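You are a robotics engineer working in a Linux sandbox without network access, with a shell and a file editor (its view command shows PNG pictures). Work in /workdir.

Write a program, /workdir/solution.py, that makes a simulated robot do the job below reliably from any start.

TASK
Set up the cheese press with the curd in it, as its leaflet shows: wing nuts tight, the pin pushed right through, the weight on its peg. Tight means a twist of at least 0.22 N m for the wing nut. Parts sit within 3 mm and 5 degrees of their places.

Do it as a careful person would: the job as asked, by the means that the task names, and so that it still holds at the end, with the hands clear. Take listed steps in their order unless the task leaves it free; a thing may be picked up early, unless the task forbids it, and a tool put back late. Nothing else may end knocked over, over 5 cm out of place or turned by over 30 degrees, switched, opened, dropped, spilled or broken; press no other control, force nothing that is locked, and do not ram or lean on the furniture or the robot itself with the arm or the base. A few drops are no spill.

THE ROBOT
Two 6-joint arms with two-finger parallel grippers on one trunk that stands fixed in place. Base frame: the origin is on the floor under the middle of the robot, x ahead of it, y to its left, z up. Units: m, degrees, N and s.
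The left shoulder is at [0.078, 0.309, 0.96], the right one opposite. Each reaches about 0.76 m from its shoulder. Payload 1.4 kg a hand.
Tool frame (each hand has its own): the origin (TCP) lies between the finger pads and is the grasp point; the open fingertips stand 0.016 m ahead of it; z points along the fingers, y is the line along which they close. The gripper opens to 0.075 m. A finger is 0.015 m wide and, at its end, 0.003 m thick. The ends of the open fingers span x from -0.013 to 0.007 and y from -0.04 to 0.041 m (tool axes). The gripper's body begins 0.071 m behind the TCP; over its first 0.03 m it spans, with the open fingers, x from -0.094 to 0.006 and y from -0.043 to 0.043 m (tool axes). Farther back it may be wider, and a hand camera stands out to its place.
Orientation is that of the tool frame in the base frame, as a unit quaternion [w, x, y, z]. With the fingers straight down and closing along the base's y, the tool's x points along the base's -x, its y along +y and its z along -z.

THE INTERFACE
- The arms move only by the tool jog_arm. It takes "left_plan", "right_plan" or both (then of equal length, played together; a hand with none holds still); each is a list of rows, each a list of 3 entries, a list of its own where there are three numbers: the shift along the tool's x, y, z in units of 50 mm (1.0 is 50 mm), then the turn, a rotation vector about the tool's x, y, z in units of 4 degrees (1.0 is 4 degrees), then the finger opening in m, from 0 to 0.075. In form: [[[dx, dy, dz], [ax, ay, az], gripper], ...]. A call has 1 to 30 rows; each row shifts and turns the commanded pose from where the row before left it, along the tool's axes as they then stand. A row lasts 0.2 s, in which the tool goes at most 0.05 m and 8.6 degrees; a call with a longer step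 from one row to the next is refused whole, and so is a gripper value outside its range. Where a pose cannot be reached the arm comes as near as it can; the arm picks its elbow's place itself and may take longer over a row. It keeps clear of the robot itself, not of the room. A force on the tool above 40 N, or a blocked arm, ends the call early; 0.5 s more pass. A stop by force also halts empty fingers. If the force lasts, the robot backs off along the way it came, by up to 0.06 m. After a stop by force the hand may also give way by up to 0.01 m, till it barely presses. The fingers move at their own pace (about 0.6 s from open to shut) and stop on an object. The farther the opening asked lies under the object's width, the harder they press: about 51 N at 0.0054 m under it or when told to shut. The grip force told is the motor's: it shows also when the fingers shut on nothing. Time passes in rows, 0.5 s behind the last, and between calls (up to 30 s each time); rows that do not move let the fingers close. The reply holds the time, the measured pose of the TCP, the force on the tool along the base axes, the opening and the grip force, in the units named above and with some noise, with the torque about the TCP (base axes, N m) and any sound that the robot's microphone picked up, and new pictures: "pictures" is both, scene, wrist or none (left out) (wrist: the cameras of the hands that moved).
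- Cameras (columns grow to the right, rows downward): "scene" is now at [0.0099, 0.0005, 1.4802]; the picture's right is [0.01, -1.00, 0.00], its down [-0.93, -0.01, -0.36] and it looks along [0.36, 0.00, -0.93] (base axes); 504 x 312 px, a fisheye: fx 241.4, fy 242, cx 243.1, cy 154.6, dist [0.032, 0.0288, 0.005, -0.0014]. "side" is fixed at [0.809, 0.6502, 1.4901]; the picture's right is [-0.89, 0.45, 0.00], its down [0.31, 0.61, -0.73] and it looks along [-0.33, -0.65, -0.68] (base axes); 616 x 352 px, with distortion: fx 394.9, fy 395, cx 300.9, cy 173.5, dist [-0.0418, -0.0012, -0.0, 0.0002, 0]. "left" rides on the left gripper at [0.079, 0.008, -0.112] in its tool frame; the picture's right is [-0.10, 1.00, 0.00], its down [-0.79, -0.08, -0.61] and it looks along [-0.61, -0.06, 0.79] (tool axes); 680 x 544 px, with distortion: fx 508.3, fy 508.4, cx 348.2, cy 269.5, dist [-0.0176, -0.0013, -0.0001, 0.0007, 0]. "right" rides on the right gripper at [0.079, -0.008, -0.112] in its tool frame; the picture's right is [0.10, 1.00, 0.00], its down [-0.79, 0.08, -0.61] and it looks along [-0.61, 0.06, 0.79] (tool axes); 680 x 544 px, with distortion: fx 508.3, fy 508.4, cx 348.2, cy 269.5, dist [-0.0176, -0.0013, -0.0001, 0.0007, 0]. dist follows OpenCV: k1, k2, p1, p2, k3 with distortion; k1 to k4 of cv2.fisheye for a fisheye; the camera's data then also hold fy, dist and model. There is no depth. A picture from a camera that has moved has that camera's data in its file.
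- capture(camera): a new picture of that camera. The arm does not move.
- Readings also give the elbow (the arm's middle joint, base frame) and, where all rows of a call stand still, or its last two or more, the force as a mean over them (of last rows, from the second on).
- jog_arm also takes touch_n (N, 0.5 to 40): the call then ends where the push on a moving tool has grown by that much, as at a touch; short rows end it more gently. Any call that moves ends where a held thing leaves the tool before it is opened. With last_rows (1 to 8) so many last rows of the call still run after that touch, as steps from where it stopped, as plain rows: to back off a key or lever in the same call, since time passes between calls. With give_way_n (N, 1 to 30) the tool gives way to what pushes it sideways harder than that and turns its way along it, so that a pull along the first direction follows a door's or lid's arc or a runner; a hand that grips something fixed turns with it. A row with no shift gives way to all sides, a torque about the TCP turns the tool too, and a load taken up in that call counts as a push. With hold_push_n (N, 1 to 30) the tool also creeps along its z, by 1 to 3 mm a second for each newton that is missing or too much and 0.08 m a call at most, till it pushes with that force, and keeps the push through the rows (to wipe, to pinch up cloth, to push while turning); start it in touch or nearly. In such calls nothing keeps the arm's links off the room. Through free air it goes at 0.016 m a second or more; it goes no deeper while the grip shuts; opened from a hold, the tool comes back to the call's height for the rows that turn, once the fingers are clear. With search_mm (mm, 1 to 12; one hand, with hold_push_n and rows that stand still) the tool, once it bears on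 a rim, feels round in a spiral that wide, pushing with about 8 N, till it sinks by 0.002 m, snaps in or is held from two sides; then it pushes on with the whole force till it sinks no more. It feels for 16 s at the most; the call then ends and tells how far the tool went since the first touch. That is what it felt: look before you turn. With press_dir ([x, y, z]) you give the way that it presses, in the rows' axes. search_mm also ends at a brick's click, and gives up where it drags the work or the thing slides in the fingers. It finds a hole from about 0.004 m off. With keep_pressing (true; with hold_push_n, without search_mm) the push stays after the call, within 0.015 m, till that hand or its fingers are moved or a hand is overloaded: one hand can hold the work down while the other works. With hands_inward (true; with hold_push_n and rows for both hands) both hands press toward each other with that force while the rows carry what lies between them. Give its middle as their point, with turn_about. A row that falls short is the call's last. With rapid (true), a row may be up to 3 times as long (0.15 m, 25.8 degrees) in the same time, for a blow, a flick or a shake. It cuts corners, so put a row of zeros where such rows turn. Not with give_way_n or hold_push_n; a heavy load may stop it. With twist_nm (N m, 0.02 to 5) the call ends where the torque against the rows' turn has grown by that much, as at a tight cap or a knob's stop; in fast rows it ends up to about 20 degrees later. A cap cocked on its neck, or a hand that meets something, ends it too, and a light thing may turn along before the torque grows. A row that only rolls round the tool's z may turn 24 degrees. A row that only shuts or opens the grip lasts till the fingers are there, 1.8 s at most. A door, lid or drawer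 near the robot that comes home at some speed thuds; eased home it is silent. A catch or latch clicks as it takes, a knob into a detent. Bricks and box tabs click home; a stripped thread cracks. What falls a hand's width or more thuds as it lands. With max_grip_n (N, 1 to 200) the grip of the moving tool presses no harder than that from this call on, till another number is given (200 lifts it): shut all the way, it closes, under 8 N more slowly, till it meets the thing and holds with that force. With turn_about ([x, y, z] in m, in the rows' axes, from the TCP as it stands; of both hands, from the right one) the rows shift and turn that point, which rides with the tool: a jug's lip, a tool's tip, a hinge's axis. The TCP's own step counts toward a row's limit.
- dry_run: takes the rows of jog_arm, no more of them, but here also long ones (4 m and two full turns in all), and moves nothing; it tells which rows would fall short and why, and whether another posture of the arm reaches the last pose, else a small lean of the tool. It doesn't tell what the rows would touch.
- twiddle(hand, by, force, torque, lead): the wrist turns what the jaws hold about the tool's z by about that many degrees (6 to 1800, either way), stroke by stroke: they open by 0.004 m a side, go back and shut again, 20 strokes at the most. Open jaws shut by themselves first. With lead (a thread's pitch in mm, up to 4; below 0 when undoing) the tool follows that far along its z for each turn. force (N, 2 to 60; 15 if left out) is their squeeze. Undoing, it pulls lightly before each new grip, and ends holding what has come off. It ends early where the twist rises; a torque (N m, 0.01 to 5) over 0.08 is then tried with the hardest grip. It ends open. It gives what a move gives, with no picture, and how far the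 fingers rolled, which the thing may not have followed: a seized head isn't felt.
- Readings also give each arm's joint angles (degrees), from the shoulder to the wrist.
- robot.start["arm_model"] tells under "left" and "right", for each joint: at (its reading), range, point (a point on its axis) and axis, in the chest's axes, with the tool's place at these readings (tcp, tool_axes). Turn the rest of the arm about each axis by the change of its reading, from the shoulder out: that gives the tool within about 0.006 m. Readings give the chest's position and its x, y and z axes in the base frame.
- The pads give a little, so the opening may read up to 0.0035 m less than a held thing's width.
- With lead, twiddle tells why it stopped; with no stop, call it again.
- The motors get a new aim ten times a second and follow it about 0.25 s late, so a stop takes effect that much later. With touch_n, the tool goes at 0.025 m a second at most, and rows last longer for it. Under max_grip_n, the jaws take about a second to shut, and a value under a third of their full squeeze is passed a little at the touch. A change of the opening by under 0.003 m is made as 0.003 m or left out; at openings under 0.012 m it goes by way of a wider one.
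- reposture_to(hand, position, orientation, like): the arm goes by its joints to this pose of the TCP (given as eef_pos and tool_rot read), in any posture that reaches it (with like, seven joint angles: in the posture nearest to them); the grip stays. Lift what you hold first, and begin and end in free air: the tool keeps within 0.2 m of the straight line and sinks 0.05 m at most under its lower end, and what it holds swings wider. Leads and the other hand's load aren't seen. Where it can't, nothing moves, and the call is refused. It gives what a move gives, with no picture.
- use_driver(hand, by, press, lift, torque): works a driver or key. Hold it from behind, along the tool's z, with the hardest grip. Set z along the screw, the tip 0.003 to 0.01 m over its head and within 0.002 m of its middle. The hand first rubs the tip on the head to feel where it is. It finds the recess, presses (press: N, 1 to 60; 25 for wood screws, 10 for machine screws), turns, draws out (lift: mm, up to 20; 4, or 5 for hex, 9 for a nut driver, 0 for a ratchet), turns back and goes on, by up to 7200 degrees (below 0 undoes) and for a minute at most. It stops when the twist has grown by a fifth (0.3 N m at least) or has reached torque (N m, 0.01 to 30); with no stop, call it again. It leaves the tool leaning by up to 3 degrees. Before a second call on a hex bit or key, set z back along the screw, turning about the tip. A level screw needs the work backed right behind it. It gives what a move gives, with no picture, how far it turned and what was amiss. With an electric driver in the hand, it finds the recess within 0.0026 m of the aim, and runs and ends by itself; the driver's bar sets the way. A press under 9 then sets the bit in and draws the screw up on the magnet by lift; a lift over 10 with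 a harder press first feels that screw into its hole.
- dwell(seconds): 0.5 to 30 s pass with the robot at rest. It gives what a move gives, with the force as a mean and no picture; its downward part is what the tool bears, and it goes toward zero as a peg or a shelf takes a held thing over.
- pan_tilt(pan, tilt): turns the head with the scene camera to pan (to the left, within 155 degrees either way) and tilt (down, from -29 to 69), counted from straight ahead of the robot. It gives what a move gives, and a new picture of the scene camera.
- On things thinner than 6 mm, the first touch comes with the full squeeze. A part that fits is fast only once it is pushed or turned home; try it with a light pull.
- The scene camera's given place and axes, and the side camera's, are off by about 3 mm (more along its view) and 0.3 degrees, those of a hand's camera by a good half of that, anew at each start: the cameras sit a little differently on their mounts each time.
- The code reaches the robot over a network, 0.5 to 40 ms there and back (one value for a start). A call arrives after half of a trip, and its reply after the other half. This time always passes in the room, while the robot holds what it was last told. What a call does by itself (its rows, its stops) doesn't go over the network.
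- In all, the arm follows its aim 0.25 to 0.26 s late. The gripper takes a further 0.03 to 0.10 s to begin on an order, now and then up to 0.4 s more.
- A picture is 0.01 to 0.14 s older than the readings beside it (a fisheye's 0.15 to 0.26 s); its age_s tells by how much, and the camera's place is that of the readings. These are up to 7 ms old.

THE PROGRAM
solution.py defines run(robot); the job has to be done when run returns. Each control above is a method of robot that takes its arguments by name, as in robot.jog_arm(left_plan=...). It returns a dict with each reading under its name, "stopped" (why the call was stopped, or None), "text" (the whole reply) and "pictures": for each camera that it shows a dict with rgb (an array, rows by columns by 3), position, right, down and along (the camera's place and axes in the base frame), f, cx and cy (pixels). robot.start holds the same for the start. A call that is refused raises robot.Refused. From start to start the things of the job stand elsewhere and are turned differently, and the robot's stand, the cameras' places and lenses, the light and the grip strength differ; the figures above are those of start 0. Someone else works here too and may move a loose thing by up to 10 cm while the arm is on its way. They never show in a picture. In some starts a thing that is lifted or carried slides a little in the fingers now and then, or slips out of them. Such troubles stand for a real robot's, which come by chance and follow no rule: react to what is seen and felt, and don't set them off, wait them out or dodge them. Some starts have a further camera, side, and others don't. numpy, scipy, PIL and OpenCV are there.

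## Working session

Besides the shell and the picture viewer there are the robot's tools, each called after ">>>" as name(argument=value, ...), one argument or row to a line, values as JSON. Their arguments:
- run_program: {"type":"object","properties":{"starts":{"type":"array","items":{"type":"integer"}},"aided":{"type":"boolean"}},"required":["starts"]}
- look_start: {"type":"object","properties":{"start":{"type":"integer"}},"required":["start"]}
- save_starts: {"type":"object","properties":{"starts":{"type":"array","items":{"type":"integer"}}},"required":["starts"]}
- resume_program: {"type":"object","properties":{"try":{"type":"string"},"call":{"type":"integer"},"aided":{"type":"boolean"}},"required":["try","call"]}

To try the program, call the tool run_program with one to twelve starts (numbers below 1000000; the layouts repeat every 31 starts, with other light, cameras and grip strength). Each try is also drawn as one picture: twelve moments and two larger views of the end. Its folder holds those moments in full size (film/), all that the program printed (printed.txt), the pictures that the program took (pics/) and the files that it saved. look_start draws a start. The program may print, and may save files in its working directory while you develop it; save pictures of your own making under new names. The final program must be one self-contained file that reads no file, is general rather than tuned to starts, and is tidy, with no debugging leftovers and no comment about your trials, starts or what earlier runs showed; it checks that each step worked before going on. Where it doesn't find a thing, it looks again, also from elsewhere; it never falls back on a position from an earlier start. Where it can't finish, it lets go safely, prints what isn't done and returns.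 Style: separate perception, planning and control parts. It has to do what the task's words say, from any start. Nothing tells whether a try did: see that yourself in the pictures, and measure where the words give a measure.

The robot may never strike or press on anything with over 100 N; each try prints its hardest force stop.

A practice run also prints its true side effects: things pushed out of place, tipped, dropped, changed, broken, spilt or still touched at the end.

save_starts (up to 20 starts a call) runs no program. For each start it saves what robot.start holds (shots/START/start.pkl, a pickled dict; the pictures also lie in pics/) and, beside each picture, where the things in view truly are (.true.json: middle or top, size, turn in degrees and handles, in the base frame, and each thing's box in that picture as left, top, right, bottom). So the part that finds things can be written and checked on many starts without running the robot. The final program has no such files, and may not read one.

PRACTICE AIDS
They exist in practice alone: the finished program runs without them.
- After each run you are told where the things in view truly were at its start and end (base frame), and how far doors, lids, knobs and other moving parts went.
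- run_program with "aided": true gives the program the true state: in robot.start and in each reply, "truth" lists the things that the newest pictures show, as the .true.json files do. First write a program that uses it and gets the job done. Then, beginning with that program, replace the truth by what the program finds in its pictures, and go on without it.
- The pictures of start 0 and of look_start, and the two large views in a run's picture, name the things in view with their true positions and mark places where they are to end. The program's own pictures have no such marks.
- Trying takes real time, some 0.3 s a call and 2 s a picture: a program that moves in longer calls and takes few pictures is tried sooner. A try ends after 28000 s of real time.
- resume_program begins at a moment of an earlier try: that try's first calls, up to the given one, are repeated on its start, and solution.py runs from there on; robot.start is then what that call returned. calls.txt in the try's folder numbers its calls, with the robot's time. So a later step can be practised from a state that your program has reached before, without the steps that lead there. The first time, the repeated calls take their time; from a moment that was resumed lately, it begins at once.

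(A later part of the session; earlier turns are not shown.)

View /workdir/tmp/a.png

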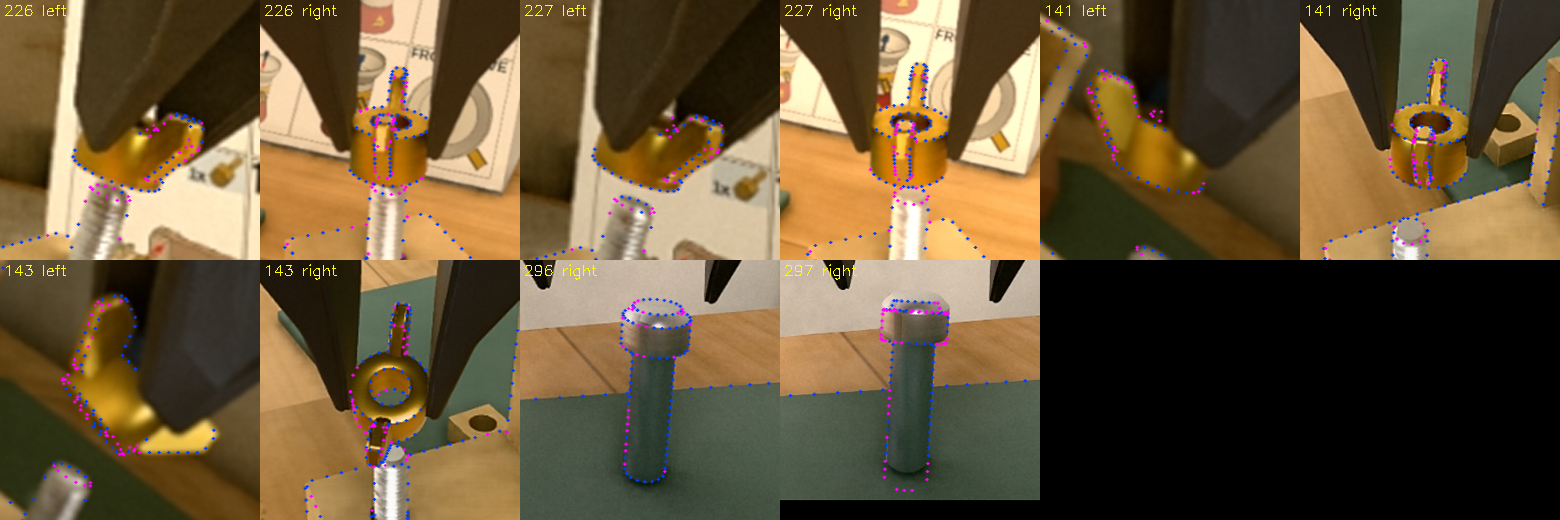

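View /workdir/runs/073_start175/film.png

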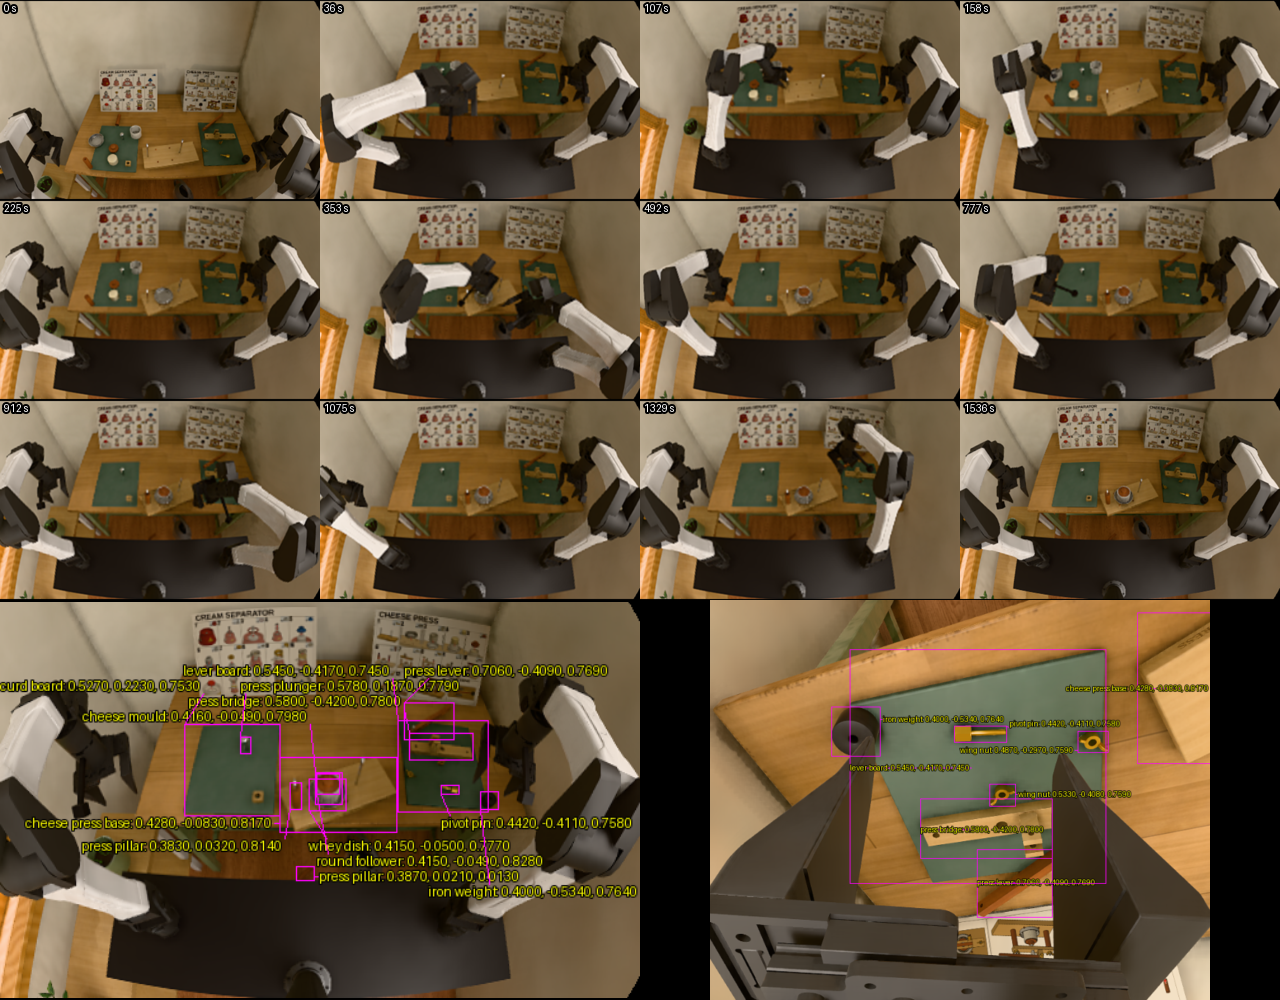

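```bash
cd /workdir && export OMP_NUM_THREADS=1 OPENBLAS_NUM_THREADS=1; cat > tmp/t28.py <<'EOF'
import sys,re; sys.path[:0]=['/workdir/dev']
from cks import *
for n in (80,81):
    sc,views,free,seen,_=undump(f'/workdir/runs/073_start175/v{n:03d}.pkl'); p=views[-1].postures['left']
    if n==80: loc=free[-1].local()
    print(n,p.joints()/DEG,p.pose()[:3,3]/MM,'z',p.pose()[:3,2]*10,'gap',p.gap,'pillar ends',carry(p.pose()@loc,np.array([[0,0,0],[0,0,.092]]))/MM,'near',sc.table.near)
print('ends in tool',carry(loc,np.array([[0,0,0],[0,0,.092]]))/MM)
EOF
python tmp/t28.py; W=200 ./lg 073_start175 645 665 xxx; W=170 ./lg 073_start175 1425 1536 'stroke|anchor'; grep 'plan nut' runs/073_start161/log.txt; S=500 python dev/hv.py 073_start175 79:w 80:w 81:w
```

```text
80 [ 5.4 68.8 48.4 19.9 92.5  3.2] [693.2 246.  794.5] z [ 6.9 -0.2 -7.2] gap 0.0245 pillar ends [[780.7 244.7 783.1]
 [688.7 246.3 785.5]] near 0.326
81 [ -9.1  33.9 108.3  49.8  46.4  75.8] [390.8 208.8 863.6] z [-0.3 -7.  -7.1] gap 0.0 pillar ends [[387.4 200.1 775.9]
 [390.4 199.7 867.8]] near 0.326
ends in tool [[-55.6   0.9  68.5]
 [  9.4   0.2   3.4]]
647 NOTE jog_arm heard: thud, thud | stopped in row 1 (left hand): the held thing left the tool
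649 anchor left moved [-0. 0.1 -0.] lag [-0.2 1.6 -1.] [-0.2 1.6 -1.]
649 !! While fitting the pillar: a move was stopped: stopped in row 1 (left hand): the held thing left the tool; the commanded pose is now the measured one <fetch>put_down>stroke>send>.
649 v81 catch pillar 0.35 moved [-2. 6. -1.3]
657 anchor right moved [-0.3 -1.8 -1.9] lag [-1.1 0.3 -1.5] [-0.8 -0.3 -1.3]
662 inspect base True at [428.2 -82.4 817.5] yaw -68.7 tilt 0.0
1429 review lever [707 -409 769] 0.80, bridge [580 -420 781] 0.90, weight [399 -534 764] 0.82, pin [442 -411 758] 0.72, nut [533 -408 759] 0.67, nut [488 -297 759] 0.65, 
1429 !! While fitting the pillar: the pillar is not to be seen <fetch>find>.
1446 inspect base True at [428.2 -82.2 817.5] yaw -68.8 tilt 0.0
1463 inspect pillar False at [314.5 -444.8 757.3] yaw 90.6 tilt 94.8
1471 v84 catch pillar 0.25 moved [-0. -0.1 -0.]
1482 v85 catch pillar 0.20 moved [-0.1 -0.1 0.]
1482 inspect pillar True at [301.7 -481.8 752.9] yaw 90.2 tilt 90.0
1482 plan pillar right pinch 0 cost 3.9 tilt 33
1496 v86 catch pillar 0.47 moved [10. -4.4 4.4]
1501 v87 catch pillar 0.44 moved [3.3 2.4 0.2]
1506 v88 catch pillar 0.38 moved [1.3 -2.2 0.1]
1506 reach True miss [-1.3 0.1 -1.3]
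1511 grip right gap 0.0 force 0.1
1520 !! While fitting the pillar: the pillar is not in the hand as it should be <fetch>pick>.
1531 inspect base True at [428.3 -82.8 817.5] yaw -68.6 tilt 0.0
1536 END 8 of 17 mishaps 5
949 plan nut right pinch 5 cost 4.9 tilt 22
1168 plan nut right pinch 5 cost 5.2 tilt 23
1812 plan nut right pinch 5 cost 10.7 tilt 0 -> stage
1894 plan nut left pinch 5 cost 5.1 tilt 22
```

View /workdir/tmp/a.png

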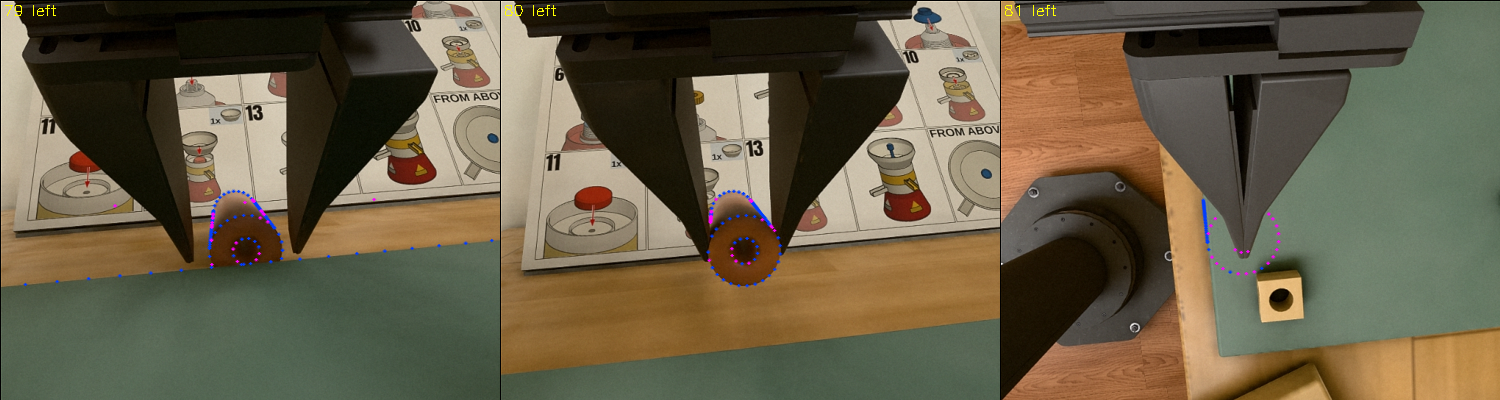

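```bash
cd /workdir && export OMP_NUM_THREADS=1 OPENBLAS_NUM_THREADS=1; S=520 N=3 python dev/hv.py 073_start183 302:135 308:135 313:135; sed -n 85,235p src/24_search.py
```

```text
FREE, LEVEL = spread_of(4, 8), spread_of([5, 5, 0.05], [0.02, 0.02, 5])
LOCATED = spread_of([3, 3, 1.2], [1.5, 1.5, 4])


class Search:
    """Finds things on the table by their colours and edges in a set of views."""

    CELL = 0.006
    LEVELS = np.array([0.005, 0.014, 0.023, 0.031, 0.041, 0.054, 0.075])

    def __init__(self, scene, sheets, cells):
        self.scene, self.sheets = scene, sheets
        self.low, self.cells = cells.min(axis=0) - 0.16, cells
        self.size = tuple(np.round((cells.max(axis=0) + 0.16 - self.low) / self.CELL).astype(int) + 1)
        self.ground = scene.ground(cells)
        voxels = np.dstack([np.repeat(cells[:, None], len(self.LEVELS), 1), self.ground[:, None] + self.LEVELS])
        self.pixels = [s.view.lens.index(carry(inverse(s.view.pose()), voxels)) for s in sheets]

    def slots(self, places):
        return tuple(np.moveaxis(np.round((places - self.low) / self.CELL).astype(int), -1, 0))

    def evidence(self, stuff):
        """For each cell and level, how well the views agree that this stuff is there."""
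        labels = np.array([sheet.labels.ravel()[pixels] for sheet, pixels in zip(self.sheets, self.pixels)])
        volume = np.zeros(self.size + (len(self.LEVELS),), np.float32)
        volume[self.slots(self.cells)] = likeness(stuff)[labels].sum(axis=0) / (np.sum(labels != UNKNOWN, axis=0) + 1)
        return volume

    def guesses(self, kind):
        """Resting poses that fill the evidence and leave little of it round them; some for each rest."""
        shape, poses = SHAPES[kind], []
        volume = self.evidence(shape.stuff)
        strength = cv2.blur(volume.max(axis=2), (2, 2))[self.slots(self.cells)]
        seeds = np.argsort(-strength)[:2500]
        seeds = seeds[strength[seeds] >= min(0.3 * strength.max(), strength.max())]
        for number, down in enumerate(RESTS[kind]):
            rest, found = resting(kind, down), []
            patterns = [(np.maximum(volume, -0.2), *self.pattern(shape, rest))]
            if kind == "base":
                studs = np.c_[STUDS * MM, np.full(4, 0.031)]
                patterns.append((cv2.dilate(self.evidence("red"), np.ones((2, 2))), studs, np.full(4, 0.25)))
            upright = kind in ROUND and not down[0]
            for yaw in [0] if upright else spaced(0, 2 * np.pi, min(0.5, 0.008 / shape.reach + 0.02)):
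                scores = sum(self.gather(filled, seeds, spin(turn(Z * yaw), probes)) @ weights
                             for filled, probes, weights in patterns)
                found += [(scores[i], seeds[i], yaw) for i in np.argsort(-scores)[:60 if upright else 8]]
            kept = []
            for _, cell, yaw in sorted(found, reverse=True)[:400]:
                pose = shift([*self.cells[cell], self.ground[cell]]) @ turn(Z * yaw) @ rest
                near = [other for other in kept if norm(carry(other, shape.middle) - carry(pose, shape.middle)) < 0.025]
                if len(kept) < (3 if number else 6) and len(near) < 2 and all(unlike(kind, pose, o) for o in near):
                    kept.append(pose)
            poses += kept
        return poses

    def pattern(self, shape, rest):
        """Places inside a resting shape and round it, and how much the evidence at each counts."""
        span = spaced(*both(shape.reach + 0.008), max(0.004, shape.reach / 12))
        probes = grid(span, span, self.LEVELS)
        local = carry(inverse(rest), probes)
        gaps = np.min([s.distance(local) for s in shape.solids if s.stuff == shape.stuff], axis=0)
        if shape.shiny:
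            gaps[shape.distance(carry(inverse(rest), probes + 0.014 * Z)) < 0] = 1
        inner, outer = (at_most(probes[pick], 60)[0]
                        for pick in (gaps < MM, (shape.distance(local) > 0.005) & (gaps < 0.012)))
        return np.vstack([inner, outer]), np.repeat([1 / len(inner), -0.6 / len(outer)], [len(inner), len(outer)])

    def gather(self, volume, seeds, probes):
        offsets = np.round(probes[:, :2] / self.CELL).astype(int)
        rows, columns = (at[:, None] + by for at, by in zip(self.slots(self.cells[seeds]), offsets.T))
        levels = np.searchsorted(self.LEVELS, probes[:, 2] - MM)
        return volume[rows.clip(0, self.size[0] - 1), columns.clip(0, self.size[1] - 1), levels]

    def best_sheets(self, shape, pose, count):
        areas = [s.colour_score(shape, (inverse(s.view.pose()) @ pose)[None], 30)[1] for s in self.sheets]
        return [self.sheets[i] for i in np.argsort(areas)[::-1][:count] if areas[i] > 0]

    def score(self, shape, poses, sheets):
        """How well each pose fits, and what a perfect fit of the first would give."""
        scores, full = np.zeros(len(poses)), 1
        for sheet in sheets:
            part, most = sheet.scores(shape, inverse(sheet.view.pose()) @ poses)
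            scores, full = scores + part, full + most
        return scores, full

    def polish(self, kind, pose, rounds):
        shape = SHAPES[kind]
        sheets, middle = self.best_sheets(shape, pose, 5), carry(pose, shape.middle)
        swing, flat = min(16, 0.65 / shape.reach), 0.001 if kind in FLAT else 1
        stretch = pose[:3, :3] * (1 + 9 * np.ptp(shape.bounds, axis=0)) @ pose[:3, :3].T

        def moved(steps):
            turns = steps[..., 3:] - (kind in ROUND) * (steps[..., 3:] @ pose[:3, 2])[..., None] * pose[:3, 2]
            return shift(steps[..., :3] @ stretch) @ turn(turns, middle) @ pose

        spread = spread_of([3, 3, 3 * flat], [swing * flat, swing * flat, swing])
        return moved(climb(lambda steps, _: self.score(shape, moved(steps), sheets)[0], spread, self.scene.rng, rounds))

    def likelihood(self, kind, pose):
        """Parts mostly stand upright, and none floats."""
        corners = carry(pose, SHAPES[kind].corners)
        gap = np.min(corners[:, 2] - self.scene.ground(corners[:, :2]))
        upright = -spin(pose @ symmetries(kind), RESTS[kind][0])[:, 2].min()
        posture = np.interp(upright, [-0.8, -0.4, 0.4, 0.8], [0.7, 0.88, 0.88, 1])
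        return posture * np.interp(abs(gap), [0.004, 0.015], [1, 0.6])

    def laid_flat(self, kind, pose):
        """The same place, but in the nearest rest on what is under it."""
        shape = SHAPES[kind]
        downs = np.vstack([spin(pose @ symmetries(kind), unit(down)) for down in RESTS[kind]])
        middle = carry(pose, shape.middle)
        level = turn(align(downs[np.argmin(downs[:, 2])], -Z), middle) @ pose
        corners = carry(level, shape.corners)
        return shift(Z * (self.scene.ground(middle[None, :2])[0] - corners[:, 2].min())) @ level

    def rough_fit(self, kind, pose):
        (score,), full = self.score(SHAPES[kind], pose[None], self.sheets)
        return score / (full + 500) * self.likelihood(kind, pose)

    def fitted(self, kind, pose, spread):
        """A thing fitted to the edges near a pose, and how well it fits, from nought to about one."""
        thing = Thing(kind, pose, spread)
        views = [sheet.view for sheet in self.best_sheets(thing.shape, pose, 6)]
        adjust(views, [thing], [thing.error], reaches=(6, 3))
        edges = support(matches_of(views, [thing], self.scene.things, 3)) * self.likelihood(kind, thing.pose())
        return thing, 0.7 * edges + 0.3 * self.rough_fit(kind, thing.pose())

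    def best_of(self, kind, poses):
        found = [(None, 0)]
        for pose in poses:
            if kind not in FLAT:
                found.append(self.fitted(kind, pose, FREE))
            thing, fit = self.fitted(kind, pose if kind in FLAT else self.laid_flat(kind, pose), LEVEL)
            found.append((thing, fit + 0.02))
        return max(found, key=lambda entry: entry[1])

    def turned_over(self, thing):
        """Poses with much the same outline as a thing's own; the lever is slid to where its peg fits, too."""
        middle, angle = thing.shape.solids[0].corners.mean(axis=0), (90 if thing.kind == "nut" else 180) * DEG
        slides = shift(np.outer(np.linspace(-0.04, 0.04, 33) if thing.kind == "lever" else [0], X))
        for axis in FLIPS.get(thing.kind, ()):
            poses = thing.pose() @ turn(axis * angle, middle) @ slides
            yield poses[np.argmax(self.score(thing.shape, poses, self.sheets)[0])]

    def find(self, kind, expected=()):
        """The best fitting thing of a kind, and how well it fits."""
        guesses = sorted(self.guesses(kind), key=lambda pose: -self.rough_fit(kind, pose))[:10]
        poses = sorted((self.polish(kind, pose, 3) for pose in guesses), key=lambda pose: -self.rough_fit(kind, pose))
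        best = self.best_of(kind, [*expected, *(self.polish(kind, pose, 5) for pose in poses[:4])])
        return max(best, self.best_of(kind, self.turned_over(best[0]) if best[0] else ()), key=lambda entry: entry[1])
```

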